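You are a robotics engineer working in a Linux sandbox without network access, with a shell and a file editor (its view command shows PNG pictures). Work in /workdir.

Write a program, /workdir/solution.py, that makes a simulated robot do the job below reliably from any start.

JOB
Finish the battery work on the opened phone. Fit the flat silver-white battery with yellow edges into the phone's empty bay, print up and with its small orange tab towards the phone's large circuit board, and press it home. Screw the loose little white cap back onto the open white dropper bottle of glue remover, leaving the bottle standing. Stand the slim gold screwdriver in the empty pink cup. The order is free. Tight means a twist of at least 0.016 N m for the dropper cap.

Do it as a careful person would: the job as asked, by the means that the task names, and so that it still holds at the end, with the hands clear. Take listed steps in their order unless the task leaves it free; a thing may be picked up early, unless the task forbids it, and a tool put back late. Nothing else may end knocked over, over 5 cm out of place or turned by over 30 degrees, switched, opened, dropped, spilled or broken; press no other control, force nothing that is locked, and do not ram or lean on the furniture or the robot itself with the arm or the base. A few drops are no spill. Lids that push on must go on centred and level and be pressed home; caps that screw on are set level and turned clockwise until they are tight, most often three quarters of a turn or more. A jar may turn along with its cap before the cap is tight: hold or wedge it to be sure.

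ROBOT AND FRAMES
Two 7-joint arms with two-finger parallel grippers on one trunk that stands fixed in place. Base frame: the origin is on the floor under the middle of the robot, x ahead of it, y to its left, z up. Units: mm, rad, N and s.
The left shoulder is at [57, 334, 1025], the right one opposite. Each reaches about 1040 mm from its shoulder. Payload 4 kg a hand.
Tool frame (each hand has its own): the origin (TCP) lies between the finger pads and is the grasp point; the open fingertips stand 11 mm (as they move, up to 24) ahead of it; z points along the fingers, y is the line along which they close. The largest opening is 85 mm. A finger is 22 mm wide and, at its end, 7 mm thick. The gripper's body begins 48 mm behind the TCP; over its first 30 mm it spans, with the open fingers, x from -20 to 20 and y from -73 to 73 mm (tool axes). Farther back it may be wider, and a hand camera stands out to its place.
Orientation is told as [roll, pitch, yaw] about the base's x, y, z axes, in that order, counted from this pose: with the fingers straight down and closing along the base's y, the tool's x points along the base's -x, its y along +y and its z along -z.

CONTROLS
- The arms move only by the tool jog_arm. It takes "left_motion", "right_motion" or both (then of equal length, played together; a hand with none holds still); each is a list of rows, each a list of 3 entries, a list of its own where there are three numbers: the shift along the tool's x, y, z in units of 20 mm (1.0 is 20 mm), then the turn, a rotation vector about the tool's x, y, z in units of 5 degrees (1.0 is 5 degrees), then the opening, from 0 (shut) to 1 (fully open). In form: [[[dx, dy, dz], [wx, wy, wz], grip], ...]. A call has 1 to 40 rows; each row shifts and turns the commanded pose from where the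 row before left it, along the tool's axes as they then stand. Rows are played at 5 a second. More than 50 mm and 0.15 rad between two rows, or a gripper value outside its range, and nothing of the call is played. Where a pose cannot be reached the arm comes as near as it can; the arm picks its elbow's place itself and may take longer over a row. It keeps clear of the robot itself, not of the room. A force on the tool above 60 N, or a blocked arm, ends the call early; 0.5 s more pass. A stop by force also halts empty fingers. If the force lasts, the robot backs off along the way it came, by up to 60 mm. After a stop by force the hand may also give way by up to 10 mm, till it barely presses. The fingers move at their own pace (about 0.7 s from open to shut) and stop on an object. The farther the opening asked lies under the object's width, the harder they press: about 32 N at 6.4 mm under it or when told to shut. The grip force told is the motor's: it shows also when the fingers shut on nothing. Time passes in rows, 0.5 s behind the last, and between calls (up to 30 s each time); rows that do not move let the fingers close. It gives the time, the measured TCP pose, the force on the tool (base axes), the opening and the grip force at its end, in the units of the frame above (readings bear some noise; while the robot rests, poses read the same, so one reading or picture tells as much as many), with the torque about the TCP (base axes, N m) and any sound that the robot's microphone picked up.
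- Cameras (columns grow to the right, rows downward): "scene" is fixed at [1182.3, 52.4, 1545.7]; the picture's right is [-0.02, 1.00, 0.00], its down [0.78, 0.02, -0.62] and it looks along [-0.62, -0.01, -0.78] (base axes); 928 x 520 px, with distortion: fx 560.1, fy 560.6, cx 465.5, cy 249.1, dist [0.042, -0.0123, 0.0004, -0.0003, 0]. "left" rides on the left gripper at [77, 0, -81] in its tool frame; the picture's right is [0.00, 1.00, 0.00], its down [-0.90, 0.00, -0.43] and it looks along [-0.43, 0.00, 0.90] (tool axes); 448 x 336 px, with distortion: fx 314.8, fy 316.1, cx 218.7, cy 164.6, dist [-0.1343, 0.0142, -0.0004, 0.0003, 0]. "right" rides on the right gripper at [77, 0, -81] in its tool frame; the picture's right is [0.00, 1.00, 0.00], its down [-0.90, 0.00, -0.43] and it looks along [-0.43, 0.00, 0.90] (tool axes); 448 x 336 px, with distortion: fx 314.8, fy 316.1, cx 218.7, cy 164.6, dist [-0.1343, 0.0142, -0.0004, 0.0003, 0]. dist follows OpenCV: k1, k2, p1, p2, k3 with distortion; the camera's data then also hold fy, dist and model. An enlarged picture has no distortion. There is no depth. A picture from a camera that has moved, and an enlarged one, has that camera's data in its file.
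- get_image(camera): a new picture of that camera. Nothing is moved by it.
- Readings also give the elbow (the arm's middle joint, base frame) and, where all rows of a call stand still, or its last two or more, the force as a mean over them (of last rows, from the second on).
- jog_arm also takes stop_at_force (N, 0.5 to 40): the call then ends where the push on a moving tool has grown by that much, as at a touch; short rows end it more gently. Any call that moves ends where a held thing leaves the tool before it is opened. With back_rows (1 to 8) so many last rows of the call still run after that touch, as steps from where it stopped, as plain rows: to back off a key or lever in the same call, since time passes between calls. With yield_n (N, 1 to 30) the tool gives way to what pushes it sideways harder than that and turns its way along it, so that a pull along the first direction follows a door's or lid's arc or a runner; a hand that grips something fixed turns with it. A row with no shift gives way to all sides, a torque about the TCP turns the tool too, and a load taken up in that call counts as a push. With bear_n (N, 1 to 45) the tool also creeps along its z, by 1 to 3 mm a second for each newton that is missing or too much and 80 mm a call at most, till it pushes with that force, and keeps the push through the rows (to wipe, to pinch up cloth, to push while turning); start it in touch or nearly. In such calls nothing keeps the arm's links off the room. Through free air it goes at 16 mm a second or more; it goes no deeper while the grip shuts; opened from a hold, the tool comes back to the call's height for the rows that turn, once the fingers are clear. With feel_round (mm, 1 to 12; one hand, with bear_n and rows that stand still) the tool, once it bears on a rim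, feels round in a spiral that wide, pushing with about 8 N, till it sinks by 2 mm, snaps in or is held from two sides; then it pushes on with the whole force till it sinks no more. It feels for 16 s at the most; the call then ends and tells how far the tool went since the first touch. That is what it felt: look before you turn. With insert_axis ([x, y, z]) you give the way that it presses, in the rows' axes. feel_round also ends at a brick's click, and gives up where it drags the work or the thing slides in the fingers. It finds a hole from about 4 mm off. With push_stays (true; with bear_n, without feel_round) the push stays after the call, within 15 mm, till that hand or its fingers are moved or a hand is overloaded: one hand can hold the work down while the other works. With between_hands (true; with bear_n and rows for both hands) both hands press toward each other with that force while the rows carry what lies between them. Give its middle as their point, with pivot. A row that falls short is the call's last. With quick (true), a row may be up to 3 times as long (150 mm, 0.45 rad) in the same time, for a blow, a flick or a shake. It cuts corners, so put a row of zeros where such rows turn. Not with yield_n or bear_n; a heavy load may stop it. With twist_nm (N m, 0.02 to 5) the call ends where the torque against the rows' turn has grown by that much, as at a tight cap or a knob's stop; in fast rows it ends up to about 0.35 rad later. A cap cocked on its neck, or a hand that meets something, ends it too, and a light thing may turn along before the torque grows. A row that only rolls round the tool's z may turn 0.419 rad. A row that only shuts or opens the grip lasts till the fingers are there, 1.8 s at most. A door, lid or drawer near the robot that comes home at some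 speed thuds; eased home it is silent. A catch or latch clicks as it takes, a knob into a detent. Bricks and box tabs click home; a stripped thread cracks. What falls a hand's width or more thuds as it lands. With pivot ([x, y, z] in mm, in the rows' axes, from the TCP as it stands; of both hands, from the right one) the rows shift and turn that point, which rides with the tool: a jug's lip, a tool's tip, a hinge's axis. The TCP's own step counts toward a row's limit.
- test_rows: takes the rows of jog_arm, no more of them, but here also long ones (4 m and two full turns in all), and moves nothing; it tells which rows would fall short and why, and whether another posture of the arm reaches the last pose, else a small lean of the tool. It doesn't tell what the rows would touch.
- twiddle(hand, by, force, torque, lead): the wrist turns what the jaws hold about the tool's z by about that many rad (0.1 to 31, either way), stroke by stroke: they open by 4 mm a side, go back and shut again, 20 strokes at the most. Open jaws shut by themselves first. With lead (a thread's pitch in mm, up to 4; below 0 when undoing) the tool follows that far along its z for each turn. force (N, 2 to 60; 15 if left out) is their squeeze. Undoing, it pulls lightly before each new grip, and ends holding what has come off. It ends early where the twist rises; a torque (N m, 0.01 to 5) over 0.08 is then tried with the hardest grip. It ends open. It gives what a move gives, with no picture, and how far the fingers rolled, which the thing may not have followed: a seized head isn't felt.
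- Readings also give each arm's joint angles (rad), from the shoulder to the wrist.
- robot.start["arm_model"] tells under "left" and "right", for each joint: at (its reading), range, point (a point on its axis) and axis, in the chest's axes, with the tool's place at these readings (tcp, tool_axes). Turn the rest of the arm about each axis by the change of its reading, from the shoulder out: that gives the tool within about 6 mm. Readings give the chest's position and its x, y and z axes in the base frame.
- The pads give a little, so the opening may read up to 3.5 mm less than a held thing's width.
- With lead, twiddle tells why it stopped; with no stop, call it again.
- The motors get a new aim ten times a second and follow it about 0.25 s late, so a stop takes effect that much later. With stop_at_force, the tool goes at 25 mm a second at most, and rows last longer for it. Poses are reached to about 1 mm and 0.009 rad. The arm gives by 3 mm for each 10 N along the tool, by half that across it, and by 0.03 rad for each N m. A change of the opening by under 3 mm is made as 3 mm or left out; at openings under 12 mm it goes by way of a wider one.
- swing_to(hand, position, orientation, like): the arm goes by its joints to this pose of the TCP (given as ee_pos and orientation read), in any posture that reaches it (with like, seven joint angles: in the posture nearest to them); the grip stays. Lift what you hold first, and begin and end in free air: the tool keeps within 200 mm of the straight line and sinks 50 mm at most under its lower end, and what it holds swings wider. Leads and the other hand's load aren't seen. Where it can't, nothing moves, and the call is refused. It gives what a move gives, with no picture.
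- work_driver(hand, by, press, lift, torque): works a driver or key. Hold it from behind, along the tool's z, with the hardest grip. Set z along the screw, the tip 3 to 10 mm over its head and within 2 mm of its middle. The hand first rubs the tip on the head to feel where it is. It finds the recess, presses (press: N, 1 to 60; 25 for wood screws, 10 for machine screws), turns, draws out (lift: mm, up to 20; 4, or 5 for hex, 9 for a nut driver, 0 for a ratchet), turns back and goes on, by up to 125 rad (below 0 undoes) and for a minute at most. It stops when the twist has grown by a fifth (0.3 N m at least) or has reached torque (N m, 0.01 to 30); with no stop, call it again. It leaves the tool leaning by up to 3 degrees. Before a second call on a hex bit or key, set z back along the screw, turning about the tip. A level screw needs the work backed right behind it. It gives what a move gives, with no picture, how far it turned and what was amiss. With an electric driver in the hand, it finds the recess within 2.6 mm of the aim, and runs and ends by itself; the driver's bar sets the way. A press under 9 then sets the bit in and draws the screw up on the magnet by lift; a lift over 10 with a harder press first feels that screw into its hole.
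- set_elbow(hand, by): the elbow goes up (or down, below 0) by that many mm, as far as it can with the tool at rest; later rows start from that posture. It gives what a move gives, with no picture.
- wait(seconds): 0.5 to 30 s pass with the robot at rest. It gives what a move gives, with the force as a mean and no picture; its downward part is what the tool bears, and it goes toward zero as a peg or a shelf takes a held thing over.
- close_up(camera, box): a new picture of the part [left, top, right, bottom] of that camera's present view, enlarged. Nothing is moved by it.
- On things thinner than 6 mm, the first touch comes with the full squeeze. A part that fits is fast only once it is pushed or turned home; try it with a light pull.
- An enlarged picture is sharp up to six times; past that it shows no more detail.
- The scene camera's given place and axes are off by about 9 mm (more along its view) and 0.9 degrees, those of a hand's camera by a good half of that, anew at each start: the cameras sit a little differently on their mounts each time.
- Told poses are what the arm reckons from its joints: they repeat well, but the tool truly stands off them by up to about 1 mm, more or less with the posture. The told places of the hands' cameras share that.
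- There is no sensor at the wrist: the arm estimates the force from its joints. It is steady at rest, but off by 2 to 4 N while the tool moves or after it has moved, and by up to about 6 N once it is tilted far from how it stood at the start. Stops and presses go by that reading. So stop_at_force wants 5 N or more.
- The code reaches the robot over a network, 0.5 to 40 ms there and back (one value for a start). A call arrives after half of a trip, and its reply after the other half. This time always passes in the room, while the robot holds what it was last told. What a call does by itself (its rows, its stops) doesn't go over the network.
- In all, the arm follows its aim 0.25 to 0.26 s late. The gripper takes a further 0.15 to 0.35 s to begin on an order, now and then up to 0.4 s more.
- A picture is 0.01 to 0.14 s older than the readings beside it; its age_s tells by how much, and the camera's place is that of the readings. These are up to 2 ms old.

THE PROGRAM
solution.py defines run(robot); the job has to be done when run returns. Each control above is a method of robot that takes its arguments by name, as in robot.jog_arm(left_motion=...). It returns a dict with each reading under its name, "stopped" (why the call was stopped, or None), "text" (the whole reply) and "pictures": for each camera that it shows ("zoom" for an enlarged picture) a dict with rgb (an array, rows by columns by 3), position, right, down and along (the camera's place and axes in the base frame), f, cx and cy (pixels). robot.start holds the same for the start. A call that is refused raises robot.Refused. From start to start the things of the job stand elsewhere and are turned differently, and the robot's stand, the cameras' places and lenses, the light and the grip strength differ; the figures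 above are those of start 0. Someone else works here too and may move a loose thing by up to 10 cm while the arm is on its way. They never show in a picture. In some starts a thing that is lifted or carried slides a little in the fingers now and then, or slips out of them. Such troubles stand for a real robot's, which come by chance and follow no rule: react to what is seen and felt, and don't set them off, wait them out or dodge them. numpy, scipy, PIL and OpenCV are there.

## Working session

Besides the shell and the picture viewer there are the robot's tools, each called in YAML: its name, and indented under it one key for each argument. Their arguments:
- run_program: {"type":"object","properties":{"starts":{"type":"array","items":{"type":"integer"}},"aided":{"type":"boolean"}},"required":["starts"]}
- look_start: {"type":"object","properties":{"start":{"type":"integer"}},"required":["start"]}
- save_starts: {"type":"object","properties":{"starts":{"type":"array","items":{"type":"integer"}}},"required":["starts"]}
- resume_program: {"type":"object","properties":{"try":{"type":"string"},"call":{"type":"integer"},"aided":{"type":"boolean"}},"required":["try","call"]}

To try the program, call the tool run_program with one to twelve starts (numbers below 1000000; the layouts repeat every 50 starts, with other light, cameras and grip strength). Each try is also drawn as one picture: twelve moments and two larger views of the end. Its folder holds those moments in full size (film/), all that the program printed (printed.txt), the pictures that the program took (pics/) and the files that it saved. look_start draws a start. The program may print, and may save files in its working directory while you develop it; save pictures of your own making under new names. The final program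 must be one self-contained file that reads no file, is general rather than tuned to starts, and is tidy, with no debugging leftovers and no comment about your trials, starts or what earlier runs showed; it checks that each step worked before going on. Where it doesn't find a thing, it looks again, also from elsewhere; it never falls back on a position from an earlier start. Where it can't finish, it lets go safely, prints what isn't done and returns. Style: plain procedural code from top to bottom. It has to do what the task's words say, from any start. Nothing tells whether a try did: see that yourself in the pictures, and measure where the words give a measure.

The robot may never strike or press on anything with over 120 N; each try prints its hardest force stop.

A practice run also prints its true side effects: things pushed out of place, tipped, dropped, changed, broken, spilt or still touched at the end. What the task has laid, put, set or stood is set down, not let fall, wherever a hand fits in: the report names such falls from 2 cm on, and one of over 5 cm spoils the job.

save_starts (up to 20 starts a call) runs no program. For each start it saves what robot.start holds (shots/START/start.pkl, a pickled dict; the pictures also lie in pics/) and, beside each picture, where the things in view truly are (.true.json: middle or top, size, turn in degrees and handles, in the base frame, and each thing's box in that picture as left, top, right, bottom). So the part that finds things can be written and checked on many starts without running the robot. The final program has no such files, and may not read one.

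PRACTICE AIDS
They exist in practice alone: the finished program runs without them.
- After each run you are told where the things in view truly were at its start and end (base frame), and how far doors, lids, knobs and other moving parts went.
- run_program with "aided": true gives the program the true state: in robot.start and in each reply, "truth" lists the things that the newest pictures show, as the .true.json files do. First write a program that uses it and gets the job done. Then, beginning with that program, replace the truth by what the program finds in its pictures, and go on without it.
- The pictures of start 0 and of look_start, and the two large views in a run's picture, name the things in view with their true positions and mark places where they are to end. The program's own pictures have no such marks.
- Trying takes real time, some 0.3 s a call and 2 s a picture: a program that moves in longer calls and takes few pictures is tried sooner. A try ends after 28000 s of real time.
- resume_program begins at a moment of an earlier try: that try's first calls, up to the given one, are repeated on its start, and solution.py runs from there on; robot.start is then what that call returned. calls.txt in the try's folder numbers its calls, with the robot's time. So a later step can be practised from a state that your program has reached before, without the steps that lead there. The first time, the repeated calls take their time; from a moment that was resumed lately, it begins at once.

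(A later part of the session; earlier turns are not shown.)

```bash
cd /workdir && cat src/d_models.py src/e_kinds.py src/f_mount.py
```

```text
# ---------------------------------------------------------------- what the things look like
# A thing is told by its edges. Each row of an edge table holds a point, the edge's direction, a way across
# the edge, and whether that way is sure to lead to the brighter side (1) or may lead to either (0).

def lightness(rgb):
    return np.log(rgb.mean(2) + 150)


def warmth(rgb):
    return np.log((rgb[..., :2].mean(2) + 25) / (rgb[..., 2] + 25))


def blueness(rgb):
    return np.log((rgb[..., 2] + 25) / (rgb[..., 0] + 25))


def pinkness(rgb):
    return np.log((rgb[..., 0] + 25) / (rgb[..., 1] + 25))


def edge_rows(points, directions, across, sure):
    points = np.asarray(points, float).reshape(-1, 3)
    return np.c_[points, np.broadcast_to(directions, points.shape), np.broadcast_to(across, points.shape),
                 np.broadcast_to(sure, len(points))]


def patch_edges(x0, x1, y0, y1, z, bright, spacing):
    """The outline of a level rectangle that is brighter (1) or darker (-1) than what lies around it."""
    corners = np.array([(x0, y0, z), (x1, y0, z), (x1, y1, z), (x0, y1, z)], float)
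    sides = []
    for a, b in zip(corners, np.roll(corners, -1, axis=0)):
        count = max(2, round(norm(b - a) / spacing))
        shares = 0.05 + 0.9 * (np.arange(count) + 0.5) / count
        sides.append(edge_rows(a + np.outer(shares, b - a), unit(b - a), bright * np.cross(UP, unit(b - a)), 1))
    return np.vstack(sides)


def spun(pair, angles):
    """A (radius, height) pair turned about the z axis."""
    return np.stack(np.broadcast_arrays(pair[0] * np.cos(angles), pair[0] * np.sin(angles), pair[1]), -1)


def turned_edges(profile, eye, up, spacing, shaded):
    """The edges that a solid of revolution shows to the eye.

    A shaded solid is plain white: faces are the brighter the more they look up, and its outline may be darker or
    brighter than what is behind it. Any other solid stands out by its colour and shows its outline alone.
    """
    profile = np.array([(0, profile[0][1]), *profile, (0, profile[-1][1])], float)
    runs = np.diff(profile, axis=0)
    lengths = np.linalg.norm(runs, axis=1)
    normals = runs[:, ::-1] * [1, -1] / lengths[:, None]
    rows = []
    for k in range(1, len(runs)):
        angles = np.linspace(0, 2 * np.pi, max(8, int(2 * np.pi * profile[k, 0] / spacing)), endpoint=False)
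        points, rounds = spun(profile[k], angles), spun((1, 0), angles + np.pi / 2)
        lower, upper = spun(normals[k - 1], angles), spun(normals[k], angles)
        shows = [((eye - points) * normal).sum(1) > 0 for normal in (lower, upper)]
        rows.append(edge_rows(points, rounds, -(lower + upper), not shaded)[shows[0] != shows[1]])
        if shaded:
            step = (upper - lower) @ up
            onward = spun(runs[k] / lengths[k], angles) * np.sign(step)[:, None]
            rows.append(edge_rows(points, rounds, onward, 1)[shows[0] & shows[1] & (np.abs(step) > 0.2)])
    for start, run, length, normal in zip(profile, runs, lengths, normals):
        count = round(length / spacing)
        for radius, height in (start + run * (i + 0.5) / count for i in range(count if abs(normal[0]) > 0.1 else 0)):
            cosine = (normal[0] * radius - normal[1] * (eye[2] - height)) / (normal[0] * norm(eye[:2]) + 1e-9)
            if abs(cosine) < 1:
                angles = math.atan2(eye[1], eye[0]) + math.acos(cosine) * np.array([-1, 1])
                rows.append(edge_rows(spun((radius, height), angles), spun(run / length, angles), -spun(normal, angles), not shaded))
    rows = np.vstack(rows)
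    ways = (eye - rows[:, :3]) / np.linalg.norm(eye - rows[:, :3], axis=1, keepdims=True)
    path = rows[:, None, :3] + ways[:, None] * np.arange(1.0, 60.0)[:, None]
    radii = np.interp(path[..., 2], profile[1:-1, 1], profile[1:-1, 0], left=0, right=0)
    return rows[~(np.linalg.norm(path[..., :2], axis=-1) < radii - 0.15).any(1)]


# ---------------------------------------------------------------- finding edges in pictures

def edges_in_picture(view, edges, p, R):
    """Where the edges lie in the picture, and the unit steps that lead across them there."""
    points = edges[:, :3] @ R.T + p
    pixels = project(view, points)
    along = project(view, points + 0.1 * edges[:, 3:6] @ R.T) - pixels
    across = along[:, ::-1] * [-1, 1] / (np.linalg.norm(along, axis=1, keepdims=True) + 1e-9)
    towards = project(view, points + 0.1 * edges[:, 6:9] @ R.T) - pixels
    return pixels, across * np.where((towards * across).sum(1, keepdims=True) < 0, -1, 1)


def edges_of(kind, view, p, R, spacing):
    return kind["edges"](R.T @ (view["position"] - p), R[2], spacing)


def edge_fields(view, kind, blur):
    """At each pixel the direction in which the image brightens, and that direction's double angle."""
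    image = cv2.GaussianBlur(kind["channel"](view["rgb"]), (0, 0), blur)
    gx, gy = (cv2.Sobel(image, cv2.CV_32F, dx, 1 - dx) / 8 * blur * 2.5 for dx in (1, 0))
    power = gx * gx + gy * gy + kind["contrast"] ** 2
    fields = np.dstack([gx / np.sqrt(power), gy / np.sqrt(power), (gx * gx - gy * gy) / power, 2 * gx * gy / power])
    return fields * cv2.erode(view["free"], np.ones((5, 5), np.uint8))[..., None]


def field_weights(edges, across):
    (nx, ny), sure = across.T, edges[:, 9]
    return np.float32([sure * nx, sure * ny, (1 - sure) * (nx * nx - ny * ny), (1 - sure) * 2 * nx * ny]).T


def agreement(view, kind, p, R):
    """How well the picture shows the thing at this pose: 1 at best, about 0 for anything else.

    Edges out of sight count against it, unless the kind allows for that share of them to be hidden.
    """
    edges = edges_of(kind, view, p, R, kind["spacing"] / 3)
    pixels, across = edges_in_picture(view, edges, p, R)
    fields = edge_fields(view, kind, max(1.2, 0.25 * kind["grain"] * pixels_per_mm(view, p)))
    total = (sample(fields, pixels[None])[0] * field_weights(edges, across)).sum()
    return total / max(in_sight(view, pixels[None]).sum(), (1 - kind.get("hidden", 0.0)) * len(edges))


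def scan(view, kind, middle, half, turns, count=1):
    """Slides the thing's edges over a level square, in each of the turns; gives the best (score, place, turn)s."""
    step = kind["grain"]
    fields = edge_fields(view, kind, max(0.8, 0.6 * step * pixels_per_mm(view, middle)))
    grid = plan_grid(middle, half, step)
    to_pixels = view["lens"] @ view["axes"].T
    scores = np.zeros((len(turns), *grid.shape[:2]), np.float32)
    for score, R in zip(scores, turns):
        edges = edges_of(kind, view, middle, R, kind["spacing"])
        for point, weights in zip(edges[:, :3], field_weights(edges, edges_in_picture(view, edges, middle, R)[1])):
            warp = to_pixels @ np.column_stack([(0, step, 0), (step, 0, 0), grid[0, 0] + R @ point - view["position"]])
            score += cv2.warpPerspective(fields, warp, score.shape, flags=cv2.INTER_NEAREST | cv2.WARP_INVERSE_MAP) @ weights
        score /= len(edges)
    found = []
    for _ in range(count):
        k, i, j = np.unravel_index(scores.argmax(), scores.shape)
        found.append((scores[k, i, j], grid[i, j], turns[k]))
        alike = [n for n, R in enumerate(turns) if angle_between(R, turns[k]) < 30]
        scores[alike, max(0, i - 5):i + 6, max(0, j - 5):j + 6] = -1
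    return found


def nearest_edges(view, image, kind, p, R, reach):
    """Looks across each of the thing's edges for the step in the image; gives the points, their pixels and ways across."""
    edges = edges_of(kind, view, p, R, kind["spacing"] / 3)
    pixels, across = edges_in_picture(view, edges, p, R)
    span = reach * pixels_per_mm(view, p) + 2
    offsets = np.arange(-span, span + 0.01, 0.5)
    line = pixels[:, None] + offsets[:, None] * across[:, None]
    values = sample(image, line)
    steps, offsets = values[:, 8:] - values[:, :-8], offsets[4:-4]
    steps = np.where(edges[:, 9:] > 0, steps, np.abs(steps))
    peak = (steps * (1 - 0.5 * (offsets / offsets[0]) ** 2)).argmax(1)
    height = steps[np.arange(len(peak)), peak]
    weights = np.clip(steps - 0.6 * height[:, None], 0, None) * (np.abs(np.arange(len(offsets)) - peak[:, None]) < 7)
    found_at = pixels + across * ((weights * offsets).sum(1) / (weights.sum(1) + 1e-9))[:, None]
    found = in_sight(view, line).all(1) & (height > kind["contrast"])
    return edges[found, :3], found_at[found], across[found]


def fit(views, kind, p, R, slack, reach):
    """Fits the thing's pose to its edges in the views.

    slack tells how far each of three shifts (mm, base axes) and three turns (degrees, the thing's axes) may be
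    off. Gives the pose and how well the views agree with it.
    """
    images = [cv2.GaussianBlur(kind["channel"](view["rgb"]), (0, 0), 1.0) for view in views]
    slack, x = np.array(slack, float), np.zeros(6)

    def posed(x):
        return p + x[:3], R @ rot(np.radians(x[3:]))

    def gaps(x):
        place, turn = posed(x)
        return np.concatenate([((project(view, points @ turn.T + place) - pixels) * across).sum(1) / pixels_per_mm(view, p)
                               for view, (points, pixels, across) in zip(views, found)])

    fine = max(0.6, 1.5 / pixels_per_mm(views[0], p))
    for reach in np.geomspace(max(reach, fine), fine, 4):
        found = [nearest_edges(view, image, kind, *posed(x), reach) for view, image in zip(views, images)]
        for _ in range(3):
            weights = 1 / (1 + (gaps(x) / (0.2 + reach / 4)) ** 2)
            x = bettered(lambda x: np.r_[gaps(x) * weights / 0.3, x / slack], x, slack)
    return *posed(x), np.mean([agreement(view, kind, *posed(x)) for view in views])


# ---------------------------------------------------------------- the things of the job
# Frames: the mat's is on its top face, the phone's in the middle of the bay's floor with x towards the main board,
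# the battery's in the middle of its label with x towards the tab. The turned things have z along their axis, from
# their foot; the screwdriver's runs from its middle towards the tip.

MAT_HALF, MAT_THICKNESS = np.array([96.0, 163.0]), 3.0
BATTERY_WIDTH, BATTERY_THICKNESS = 62.5, 4.2
CAP = [(6.6, 0), (6.6, 9), (2.75, 9), (1.1, 21)]
BOTTLE = [(11.4, 0), (11.4, 28), (5.5, 34), (5.5, 38)]
CUP = [(20.5, 0), (25.6, 61)]
DRIVER_HANDLE = [(6.0, -53), (5.4, -50), (4.0, -47.5), (4.8, -44), (4.8, -19), (4.0, -8), (4.8, 10), (4.7, 20), (3.7, 29), (1.7, 36.5)]
DRIVER_TIP = 53.0


def finger_edges(eye, up, spacing):
    """The pale strips on the camera's side of the fully open fingers, in the tool frame."""
    along = np.outer(np.arange(-24.5, 6, spacing / 2), UP)
    across = np.outer(np.linspace(45.3, 48.6, 6), [0, 1, 0])
    return np.vstack([rows for side in (-1, 1) for rows in (
        edge_rows(along + [11, side * 44.3, 0], UP, [0, side, 0], 1), edge_rows(along + [11, side * 49.6, 0], UP, [0, -side, 0], 1),
        edge_rows(side * across + [11, 0, -26.2], [0, 1, 0], UP, 1), edge_rows(side * across + [11, 0, 8.5], [0, 1, 0], UP, 0))])


def mat_edges(eye, up, spacing):
    return patch_edges(-MAT_HALF[0], MAT_HALF[0], -MAT_HALF[1], MAT_HALF[1], -0.5, 1, spacing)


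def board_edges(eye, up, spacing):
    return np.vstack([patch_edges(-64.4, -50.5, -24, 24, 1.2, -1, spacing), patch_edges(52.9, 73.3, -25.2, -6.3, 2.8, 1, spacing),
                      patch_edges(54.2, 78.6, -3.4, 6.6, 3.3, 1, spacing)])


def phone_edges(eye, up, spacing):
    return np.vstack([patch_edges(-43.7, 43.7, -7.9, 7.9, 0, -1, spacing), board_edges(eye, up, spacing)])


def battery_edges(eye, up, spacing):
    return np.vstack([patch_edges(39.0, 41.5, -30.5, 30.5, 0, 1, spacing), patch_edges(-41.5, -38.5, -30.5, 30.5, 0, 1, spacing),
                      patch_edges(45, 53.5, 15.5, 22.5, -1.5, 1, spacing)])


def cap_edges(eye, up, spacing):
    return turned_edges(CAP, eye, up, spacing, True)


def bottle_edges(eye, up, spacing):
    return turned_edges(BOTTLE, eye, up, spacing, True)


def cup_edges(eye, up, spacing):
    angles = np.linspace(0, 2 * np.pi, int(145 / spacing), endpoint=False)
    mouth = edge_rows(spun((23.0, CUP[-1][1]), angles), spun((1, 0), angles + np.pi / 2), spun((1, 0), angles), 1)
    return np.vstack([turned_edges(CUP, eye, up, spacing, False), mouth])


def driver_edges(eye, up, spacing):
    return turned_edges(DRIVER_HANDLE, eye, up, spacing, False)


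UPRIGHT = [np.eye(3)]
LYING_FLAT = [yawed(heading) for heading in range(0, 360, 5)]
ON_ITS_SIDE = [turn @ rot([0, math.pi / 2, 0]) for turn in LYING_FLAT]

# contrast is the least step that counts as an edge, grain the step of a search, spacing that of the edge points and
# sure the least agreement that is believed. size and centre frame a close picture, tile is the width searched in
# one picture. At rest a thing has one of its turns and its origin is `rest` over the bench, give or take slack (see fit).
KINDS = {
    "fingers": dict(edges=finger_edges, channel=lightness, contrast=0.03, grain=1.0, spacing=8.0),
    "mat": dict(edges=mat_edges, channel=blueness, contrast=0.15, grain=3.0, spacing=30.0, hidden=0.6),
    "phone": dict(edges=phone_edges, channel=lightness, contrast=0.06, grain=2.5, spacing=10.0, sure=0.72,
                  size=170, centre=0, tile=210, turns=LYING_FLAT, rest=6.5, slack=(5, 5, 3, 0.5, 5, 5)),
    "battery": dict(edges=battery_edges, channel=warmth, contrast=0.12, grain=2.0, spacing=9.0, sure=0.75,
                    size=115, centre=0, tile=105, turns=LYING_FLAT, rest=BATTERY_THICKNESS, slack=(5, 5, 8, 8, 8, 5)),
    "cap": dict(edges=cap_edges, channel=lightness, contrast=0.015, grain=0.8, spacing=2.5, sure=0.55,
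                size=32, centre=10, tile=105, turns=UPRIGHT, rest=0.0, slack=(3, 3, 0.05, 0.1, 0.1, 0.1)),
    "bottle": dict(edges=bottle_edges, channel=lightness, contrast=0.015, grain=1.0, spacing=4.0, sure=0.45,
                   size=52, centre=21, tile=105, turns=UPRIGHT, rest=0.0, slack=(3, 3, 0.05, 0.1, 0.1, 0.1)),
    "cup": dict(edges=cup_edges, channel=pinkness, contrast=0.07, grain=2.0, spacing=9.0, sure=0.6,
                size=100, centre=32, tile=210, turns=UPRIGHT, rest=0.0, slack=(5, 5, 0.1, 0.1, 0.1, 0.1)),
    "driver": dict(edges=driver_edges, channel=warmth, contrast=0.2, grain=2.0, spacing=6.0, sure=0.75,
                   size=120, centre=0, tile=210, turns=ON_ITS_SIDE, rest=4.8, slack=(5, 5, 0.3, 5, 0.5, 0.1)),
}

# ---------------------------------------------------------------- the hand camera's true place

def matched_spots(views, middle):
    """Rays to spots of the bench that show in several views, and which views show each spot."""
    pixels = [project(view, plan_grid(middle, 170, 0.6)).astype(np.float32) for view in views]
    plans = [sample(view["rgb"].mean(2), uv) for view, uv in zip(views, pixels)]
    usable = [cv2.erode(in_sight(view, uv).astype(np.uint8), np.ones((25, 25), np.uint8)) for view, uv in zip(views, pixels)]
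    patch, reach = 11, 30
    edge = patch + reach
    corners = cv2.goodFeaturesToTrack(plans[0][edge:-edge, edge:-edge], 150, 0.02, 10, blockSize=7,
                                      mask=usable[0][edge:-edge, edge:-edge])[:, 0].astype(int) + edge
    rays = np.tile(UP, (len(corners), len(views), 1))
    seen = np.zeros((len(corners), len(views)))
    for k, (x, y) in enumerate(corners):
        template = plans[0][y - patch:y + patch + 1, x - patch:x + patch + 1]
        for i, view in enumerate(views):
            match = cv2.matchTemplate(plans[i][y - edge:y + edge + 1, x - edge:x + edge + 1], template, cv2.TM_CCOEFF_NORMED)
            _, best, _, (a, b) = cv2.minMaxLoc(match)
            if best < 0.85 or min(a, b) == 0 or max(a, b) == 2 * reach or not usable[i][y + b - reach, x + a - reach]:
                continue
            fine = [(low - high) / (2 * (low + high - 2 * best) - 1e-9) if i else 0.0
                    for low, high in (match[b, [a - 1, a + 1]], match[[b - 1, b + 1], a])]
            spot = np.array([[[x + a - reach + fine[0], y + b - reach + fine[1]]]])
            rays[k, i], seen[k, i] = camera_rays(view, sample(pixels[i], spot))[0], 1.0
    return rays[seen.sum(1) >= 3], seen[seen.sum(1) >= 3]


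def fingers_as_seen(views):
    """Where the open fingers' TCP shows in the camera's axes, or None if they can't be made out."""
    camera = ARMS["camera"]
    views = [dict(camera, rgb=view["rgb"]) for view in views]
    _, p, R = max((scan(views[0], KINDS["fingers"], z * UP, 18, [np.eye(3)])[0] for z in range(-15, 16, 2)),
                  key=lambda found: found[0])
    p, _, score = fit(views, KINDS["fingers"], p, R, [5, 5, 5, 1, 1, 1], 2.5)
    return (p - camera["position"]) @ camera["axes"] if score > 0.4 else None


def fit_mount(views, middle):
    """Finds how the hand camera truly sits on its mount, so that its views of the bench and of the fingers agree."""
    rays, seen = matched_spots(views, middle)
    fingers = fingers_as_seen(views)
    axes, places = (np.array([view[key] for view in views]) for key in ("axes", "position"))

    def misses(x, weights):
        wobble = x[6:].reshape(-1, 6)
        eyes = places + axes @ x[3:6] + wobble[:, 3:]
        directions = np.einsum("nij,knj->kni", axes @ rot(wobble[:, :3]) @ rot(x[:3]), rays)
        across = np.eye(3) - directions[..., None] * directions[..., None, :]
        weighted = across * weights[..., None, None]
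        spots = np.linalg.solve(weighted.sum(1) + 1e-9 * np.eye(3), np.einsum("knij,nj->ki", weighted, eyes)[..., None])
        sights = spots[:, None, :, 0] - eyes
        return np.einsum("knij,knj->kni", across, sights) / np.linalg.norm(sights, axis=-1, keepdims=True) * views[0]["lens"][0, 0]

    def errors(x):
        camera = remounted(ARMS["camera"], x[:6])
        off_fingers = np.zeros(3) if fingers is None else camera["position"] + camera["axes"] @ fingers
        return np.r_[(misses(x, weights) * np.sqrt(weights)[..., None]).ravel() / 0.3, off_fingers / 0.15, x / slack]

    slack = np.r_[[0.01] * 3, [4.0, 4.0, 8.0], ([0.0007] * 3 + [0.3] * 3) * len(views)]
    x, weights = np.zeros(len(slack)), seen
    for scale in (8, 4, 2, 1, 0.6, 0.5, 0.5):
        x = bettered(errors, x, slack)
        for _ in range(3):
            weights = seen / (1 + (np.linalg.norm(misses(x, weights), axis=-1) / scale) ** 2) ** 2
    return x[:6]
```

```bash
cd /workdir && cat src/g_bench.py src/h_battery.py
```

```text
# ---------------------------------------------------------------- getting about the bench

BENCH_HEIGHT = 760.0
HEADROOM = 70.0
WORK_AREA = np.array([(-105.0, -200.0), (105.0, 370.0)])
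READY = {"left": (np.array([600.0, 200.0, 1000.0]), lean(-10, 25)), "right": (np.array([560.0, -400.0, 1060.0]), lean(10, 25, -70))}

# Equipment crowds the bench around the work area: x and y on the mat, heading, half sizes, height.
EQUIPMENT = [(262, -50, 0, (150, 180), 185), (262, 330, 0, (150, 200), 65), (20, 337, 5, (85, 48), 18),
             (-14, -332, -116, (77, 86), 165), (-84, -362, -110, (100, 25), 177), (-77, -255, 0, (14, 14), 90)]
# The room that a thing takes around and over its origin: half sizes, radius, height.
BULK = {"phone": [((88, 37), 0, 11)], "cap": [((0, 0), 7, 21)], "cup": [((0, 0), 26, 61)],
        "bottle": [((0, 0), 11.5, 32), ((0, 0), 7, 39)]}


def on_mat(x, y, z=0.0):
    p, R = THINGS["mat"]
    return p + R @ [x, y, z]


def floor_at(p):
    """The height of the mat, or of the table where the place is beside the mat."""
    middle, R = THINGS["mat"]
    return middle[2] - MAT_THICKNESS * (np.abs((p - middle) @ R)[:2] > MAT_HALF).any()


def blocks_of(name):
    p, R = THINGS[name]
    return [(p, heading_of(R[:, 0]), half_sizes, radius, p[2] + height) for half_sizes, radius, height in BULK.get(name, [])]


def obstacles(*but):
    """Blocks for the equipment and for the things as they were last seen."""
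    middle, R = THINGS["mat"]
    blocks = [(on_mat(x, y), heading_of(R[:, 0]) + heading, half_sizes, 0, middle[2] + height)
              for x, y, heading, half_sizes, height in EQUIPMENT]
    return blocks + [block for name in THINGS if name not in but for block in blocks_of(name)]


def room_at(poses, opening, blocks):
    points = hand_points(opening)
    return min(clearance(points @ R.T + p, blocks) for p, R in poses)


def roomiest(hand, choices, opening, blocks, enough):
    """Of several lists of poses that are all in reach, the first that leaves enough room, or else the most."""
    choices = [poses for poses in choices if all(reachable(hand, *pose) for pose in poses)]
    rooms = [min(enough, room_at(poses, opening, blocks)) for poses in choices]
    return choices[int(np.argmax(rooms))] if choices and max(rooms) > 0 else None


def travel(robot, hand, p, R, step=25.0):
    """Goes to a pose, in an arch if the straight way would come too near to something."""
    start, blocks = tool_pose(hand), obstacles()
    needed = min(15.0, room_at([start, (p, R)], width(hand), blocks) - 2)
    for rise in (0, 30, 60, 100, 150):
        corners = [start, (start[0] + rise * UP, start[1]), (p + rise * UP, R)]
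        way = [pose for pair in zip(corners, corners[1:]) for pose in poses_between(*pair, step)]
        if room_at(way, width(hand), blocks) > needed:
            break
    if rise:
        follow(robot, hand, way)
        if not move(robot, hand, *way[-1], step):
            return False
    return move(robot, hand, p, R, step)


def put_back(robot, hand, p, R):
    """Sets what the hand still holds down again at the pose where it was picked up."""
    over = at_height(p, max(tool_pose(hand)[0][2], p[2] + 12))
    if holding(hand) and travel(robot, hand, over, R, 12) and move(robot, hand, p + 6 * UP, R, 8):
        feel(robot, hand, -UP, 6)


def back_off(robot, hand):
    """Lets go, lifts the hand clear of the work and opens it."""
    if holding(hand):
        set_fingers(robot, hand, min(width(hand) + 10, FULL_OPENING))
    shift(robot, hand, 55 * UP, 12, 1)
    set_fingers(robot, hand, FULL_OPENING)


def go_home(robot, hand):
    """Takes the hand to its ready pose, with the arm in the posture that it first had there."""
    p, R = READY[hand]
    options = {"like": ARMS["posture"][hand]} if hand in ARMS["posture"] else {}
    if options:
        travel(robot, hand, p, R)
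    orientation = Rotation.from_matrix(R @ FINGERS_DOWN).as_euler("xyz").tolist()
    try:
        keep(robot.swing_to(hand=hand, position=p.tolist(), orientation=orientation, **options))
    except robot.Refused:
        return travel(robot, hand, p, R)
    ARMS["posture"].setdefault(hand, list(ARMS["reading"][hand + "_joint angles"]))
    return True


def face(robot, at, distance, aside=0.0, tilt=45.0, roll=0.0):
    """Points the hand camera at a place; it keeps farther off for room and leans more for reach where it has to."""
    blocks = obstacles() + [(at, 0, (1000, 1000), 0, on_mat(0, 0, HEADROOM - 15)[2])]
    for R in (lean(outward("left", at) + aside, steeper, roll) for steeper in np.arange(tilt, 81, 3)):
        camera = hand_camera(np.zeros(3), R)
        for p in (at - farther * camera["axes"][:, 2] - camera["position"] for farther in distance + np.arange(0, 300, 10)):
            if room_at([(p, R)], width("left"), blocks) > 15:
                break
        if reachable("left", p, R):
            return travel(robot, "left", p, R) or go_home(robot, "left") and travel(robot, "left", p, R)
    return False


# ---------------------------------------------------------------- finding the things

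# Views for finding the camera's true place: x and y on the mat, distance, aside, tilt, roll.
SURVEY = [(-20, 65, 260, 10, 35, 0), (-20, 175, 220, 25, 45, 0), (-30, 95, 190, 0, 25, 45), (-20, -15, 220, -20, 40, 0),
          (-20, 85, 200, 0, 65, 0), (-20, 125, 300, -5, 45, -45), (0, 20, 360, 10, 40, 0)]
# Sides to look at a thing from: aside, tilt.
SIDES = [(0, 52), (-25, 60), (25, 60)]


def mat_in_scene(view):
    """The middle of the largest patch of the mat's blue, or None."""
    red, green, blue = (cv2.GaussianBlur(view["rgb"], (0, 0), 1) + 10).transpose(2, 0, 1)
    mask = (blue > 1.5 * red) & (green > 1.3 * red) & (green > 0.5 * blue) & (green < 0.9 * blue) & (blue > 80)
    mask = cv2.morphologyEx(mask.astype(np.uint8), cv2.MORPH_OPEN, np.ones((3, 3), np.uint8))
    if mask.sum() < 500:
        return None
    _, labels, stats, _ = cv2.connectedComponentsWithStats(cv2.morphologyEx(mask, cv2.MORPH_CLOSE, np.ones((9, 9), np.uint8)))
    areas = stats[1:, cv2.CC_STAT_AREA]
    rows, columns = np.nonzero(np.isin(labels, 1 + np.flatnonzero(areas > 0.15 * areas.max())) & (mask > 0))
    middle = cv2.minAreaRect(on_plane(view, np.c_[columns, rows], BENCH_HEIGHT)[:, :2].astype(np.float32))[0]
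    return at_height(middle, BENCH_HEIGHT)


def survey(robot):
    """Finds the mat, and how the hand camera sits on its mount; False if the mat can't be made out."""
    middle = mat_in_scene(as_view(robot.get_image(camera="scene")["pictures"]["scene"]))
    if middle is None:
        return False
    THINGS["mat"] = middle, np.eye(3)
    p, R = tool_pose("left")
    view = as_view(robot.get_image(camera="left")["pictures"]["left"])
    ARMS["camera"], ARMS["mount"] = dict(view, position=R.T @ (view["position"] - p), axes=R.T @ view["axes"]), np.zeros(6)
    go_home(robot, "right")
    go_home(robot, "left")
    views = []
    for x, y, *stance in SURVEY:
        face(robot, on_mat(x, y), *stance)
        views.append(look(robot))
    ARMS["mount"] = fit_mount(views, on_mat(*SURVEY[0][:2], 5))
    views = [remounted(view, ARMS["mount"]) for view in views]
    _, p, R = scan(views[-1], KINDS["mat"], middle, 60, [yawed(heading) for heading in range(-30, 31, 2)])[0]
    p, R, score = fit(views, KINDS["mat"], p, R, (10, 10, 10, 0.01, 0.01, 3), 8.0)
    THINGS["mat"] = p, yawed(heading_of(R[:, 0]))
    return score > 0.4


def resting(name, p):
    """The place at the height that a thing has when it rests there, on the bench or on the phone."""
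    on_phone = name != "phone" and "phone" in THINGS and gap_to(p[None] - 100 * UP, blocks_of("phone")[0]) < 0
    return at_height(p, (THINGS["phone"][0][2] + 4 if on_phone else floor_at(p)) + KINDS[name]["rest"])


def best_fit(view, kind, p, spread, turns):
    """The pose near a place that agrees best with the view, and that agreement."""
    fits = [fit([view], kind, q, R, kind["slack"], 2 * kind["grain"]) for _, q, R in scan(view, kind, p, spread, turns, 3)]
    return max(fits, key=lambda found: found[2])


def sight(robot, kind, p, turns, spread):
    """Looks closely for a kind of thing near a place; gives its pose, or None if it isn't there."""
    view = look(robot, p + kind["centre"] * turns[0][:, 2], kind["size"] + 2 * spread)
    p, R, score = best_fit(view, kind, p, spread, turns)
    return (p, R) if score > kind["sure"] else None


def still_there(robot, name):
    """Checks from where the camera stands that a thing is about where it was last seen, and notes its pose anew."""
    pose = sight(robot, dict(KINDS[name], hidden=0.5), THINGS[name][0], [THINGS[name][1]], 5)
    THINGS[name] = pose or THINGS[name]
    return pose is not None


def confirm(robot, name, p):
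    """Notes a thing's pose if it shows at the same spot near this place from two sides."""
    kind, poses = KINDS[name], []
    for aside, tilt in SIDES:
        face(robot, p + kind["centre"] * UP, max(200, 1.2 * kind["size"]), aside, tilt)
        pose = sight(robot, kind, resting(name, p), kind["turns"], 12 * kind["grain"])
        for earlier in poses if pose else []:
            if norm(flat(earlier[0] - pose[0])) < 3 and angle_between(earlier[1], pose[1]) < 8:
                THINGS[name] = earlier
                return True
        poses += [pose] if pose else []
        if aside and not poses:
            break
    return False


def tiles(pitch, margin):
    """Places that cover the work area and a margin around it."""
    xs, ys = (np.linspace(low + pitch / 2, high - pitch / 2, math.ceil((high - low) / pitch))
              for low, high in WORK_AREA.T + [-margin, margin])
    return [on_mat(x, y) for x in xs for y in ys]


def locate(robot, name):
    """Finds a thing: where it was last seen or tile by tile over the work area, and then again from other sides."""
    kind, first = KINDS[name], THINGS.get(name, tool_pose("left"))[0]
    if name in THINGS and confirm(robot, name, first):
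        return True
    for (aside, tilt), margin in zip(SIDES, (0, 0, 50)):
        for tile in (resting(name, p) for p in sorted(tiles(kind["tile"], margin), key=lambda p: norm(p - first))):
            face(robot, tile + kind["centre"] * UP, 130 + kind["tile"], aside, tilt)
            view = look(robot, tile + kind["centre"] * UP, kind["tile"] + kind["size"])
            p, _, score = best_fit(view, kind, tile, 0.6 * kind["tile"], kind["turns"])
            if score > 0.8 * kind["sure"] and confirm(robot, name, p):
                return True
    THINGS.pop(name, None)
    return False


# ---------------------------------------------------------------- the battery

SEAT = np.array([-1.45, 0.0, 5.5])
BATTERY_OPENING = 70.0
BOARDS = dict(KINDS["phone"], edges=board_edges, grain=2.0, spacing=8.0)


def seat(lift=0.0):
    """The battery's pose when it is home in the phone, or that much above."""
    p, R = THINGS["phone"]
    return p + R @ (SEAT + lift * UP), R


def seat_offset():
    """How far the battery lies beside its seat, and by how many degrees it is turned against it."""
    (p, R), (q, Q) = seat(), THINGS["battery"]
    return norm((R.T @ (q - p))[:2]), abs(heading_of(R.T @ Q[:, 0]))


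def see_phone(robot, p):
    """Finds the phone near a place by its boards, and in the same picture the battery if that is close by."""
    face(robot, p, 210, 0, 40)
    view = look(robot, p, 200)
    *phone, score = best_fit(view, BOARDS, resting("phone", p), 40, LYING_FLAT)
    if score < 0.65:
        return False
    THINGS["phone"] = tuple(phone)
    *battery, score = best_fit(view, KINDS["battery"], THINGS["battery"][0], 4, [THINGS["battery"][1]])
    if score > KINDS["battery"]["sure"] and seat_offset()[0] < 40:
        THINGS["battery"] = tuple(battery)
    return True


def battery_grip(p, R, tilt, depth, opening):
    """The tool's pose with the finger heels across the middle of a battery, `depth` under its label."""
    turn = R @ lean(0, tilt)
    return p + R @ [1.5, 0, -depth] - turn @ finger_heel(opening), turn


def reach_for_battery(robot, opening, depth):
    """Looks at the battery once more and lowers the fingers until they touch, at about that depth under its label.

    Gives the hand's tilt and the depth of the touch, or None.
    """
    choices = [[battery_grip(*THINGS["battery"], tilt, depth, opening), battery_grip(*seat(), tilt, -50, opening)]
               for tilt in (36, 33, 30, *range(39, 70, 3))]
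    way = roomiest("left", choices, opening, obstacles("phone"), 6)
    if way is None:
        return None
    p, R = THINGS["battery"]
    tilt = slope_of(-R.T @ way[0][1])
    travel(robot, "left", *battery_grip(p + R @ [-15, 0, 0], R, tilt, -55, opening))
    if not still_there(robot, "battery"):
        return None
    p, R = THINGS["battery"]
    ARMS["opening"]["left"] = opening
    if not (move(robot, "left", *battery_grip(p, R, tilt, -30, opening)) and
            settle(robot, "left", *battery_grip(p, R, tilt, depth - 7, opening))):
        return None
    return tilt, depth + feel(robot, "left", -R[:, 2], 7)


def pick_battery(robot):
    """Takes the battery by its long edges; gives its pose in the hand, or None."""
    touch = reach_for_battery(robot, BATTERY_OPENING, BATTERY_THICKNESS)
    if touch is None or touch[1] < 1.5:
        return None
    (p, R), (tilt, depth) = THINGS["battery"], touch
    settle(robot, "left", *battery_grip(p, R, tilt, min(depth - 0.6, 6), BATTERY_WIDTH))
    set_fingers(robot, "left", 52)
    place, _ = in_hand("left", p, R)
    return (place * [1, 0, 1], lean(0, tilt).T) if abs(width("left") - BATTERY_WIDTH) < 3 else None


def lay_battery(robot, held):
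    """Carries the held battery over the bay, lines it up there by sight and lets it down; False if that fails."""
    start, over = tool_pose("left"), carrying_to(*seat(13), held)
    lifted = at_height(start[0], max(over[0][2], start[0][2] + 8)), start[1]
    if not (move(robot, "left", *lifted, 8) and travel(robot, "left", *over, 12) and holding("left")):
        return False
    view = look(robot, seat(8)[0] + 35 * seat()[1][:, 0], 100)
    *phone, phone_score = fit([view], dict(BOARDS, hidden=0.6), *THINGS["phone"], (2, 2, 0.2, 0.1, 0.1, 0.5), 3.0)
    p, R = carried("left", held)
    *battery, battery_score = best_fit(view, dict(KINDS["battery"], hidden=0.6, slack=(3, 1, 0.3, 0.3, 0.5, 0.7)), p, 8, [R])
    if phone_score < 0.55 or battery_score < 0.6:
        return False
    THINGS["phone"], held = tuple(phone), in_hand("left", *battery)
    if not (settle(robot, "left", *carrying_to(*seat(8), held)) and holding("left")):
        return False
    feel(robot, "left", -seat()[1][:, 2], 3.5)
    return True


def carry_battery(robot):
    """Moves the battery from where it lies into the bay, or else back."""
    held = pick_battery(robot)
    if held:
        picked_at = tool_pose("left")
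        if not lay_battery(robot, held):
            put_back(robot, "left", *picked_at)
        THINGS["battery"] = carried("left", held)


def slide_battery(robot):
    """Draws a battery that lies askew over the bay into it, with both fingers on its label."""
    touch = reach_for_battery(robot, 42.0, 0.0)
    if touch and touch[1] < 4:
        press = 4 * press_way("left", 0.3)
        shift(robot, "left", press, 4, 1)
        (p, R), (q, Q) = seat(), THINGS["battery"]
        held = in_hand("left", q, Q)
        follow(robot, "left", poses_between(tool_pose("left"), carrying_to(p + 1.5 * unit(p - q), R, held), 1.5, 1.0))
        shift(robot, "left", -press, 4, 1)
        THINGS["battery"] = carried("left", held)


def press_battery(robot):
    """Presses on the battery's middle with the closed fingers, harder and harder until it snaps home."""
    touch = reach_for_battery(robot, 0.0, 0.0)
    way = tool_pose("left")[1].T @ unit(press_way("left", 0.1))
    for force in (10, 16, 22, 28, 34, 40) if touch and touch[1] < 4 else ():
        if not follow(robot, "left", [], 10, bear_n=force, insert_axis=way.tolist(), push_stays=True) or "snap" in ARMS["heard"]:
            break


def fit_battery(robot):
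    """Brings the battery into the bay and presses it home; after each step a new look tells what is left to do."""
    ARMS["heard"], step = "", None
    for _ in range(14):
        if not (locate(robot, "battery") and
                (any(see_phone(robot, THINGS[name][0]) for name in ("phone", "battery") if name in THINGS) or locate(robot, "phone"))):
            return False
        beside, turned = seat_offset()
        if beside < 5 and turned < 5 and "snap" in ARMS["heard"]:
            return True
        if beside < 2.5 and turned < 3 and step is not press_battery:
            step = press_battery
        elif beside < 14 and turned < 20 and step is not slide_battery:
            step = slide_battery
        else:
            step = carry_battery
        step(robot)
        back_off(robot, "left")
    return False
```

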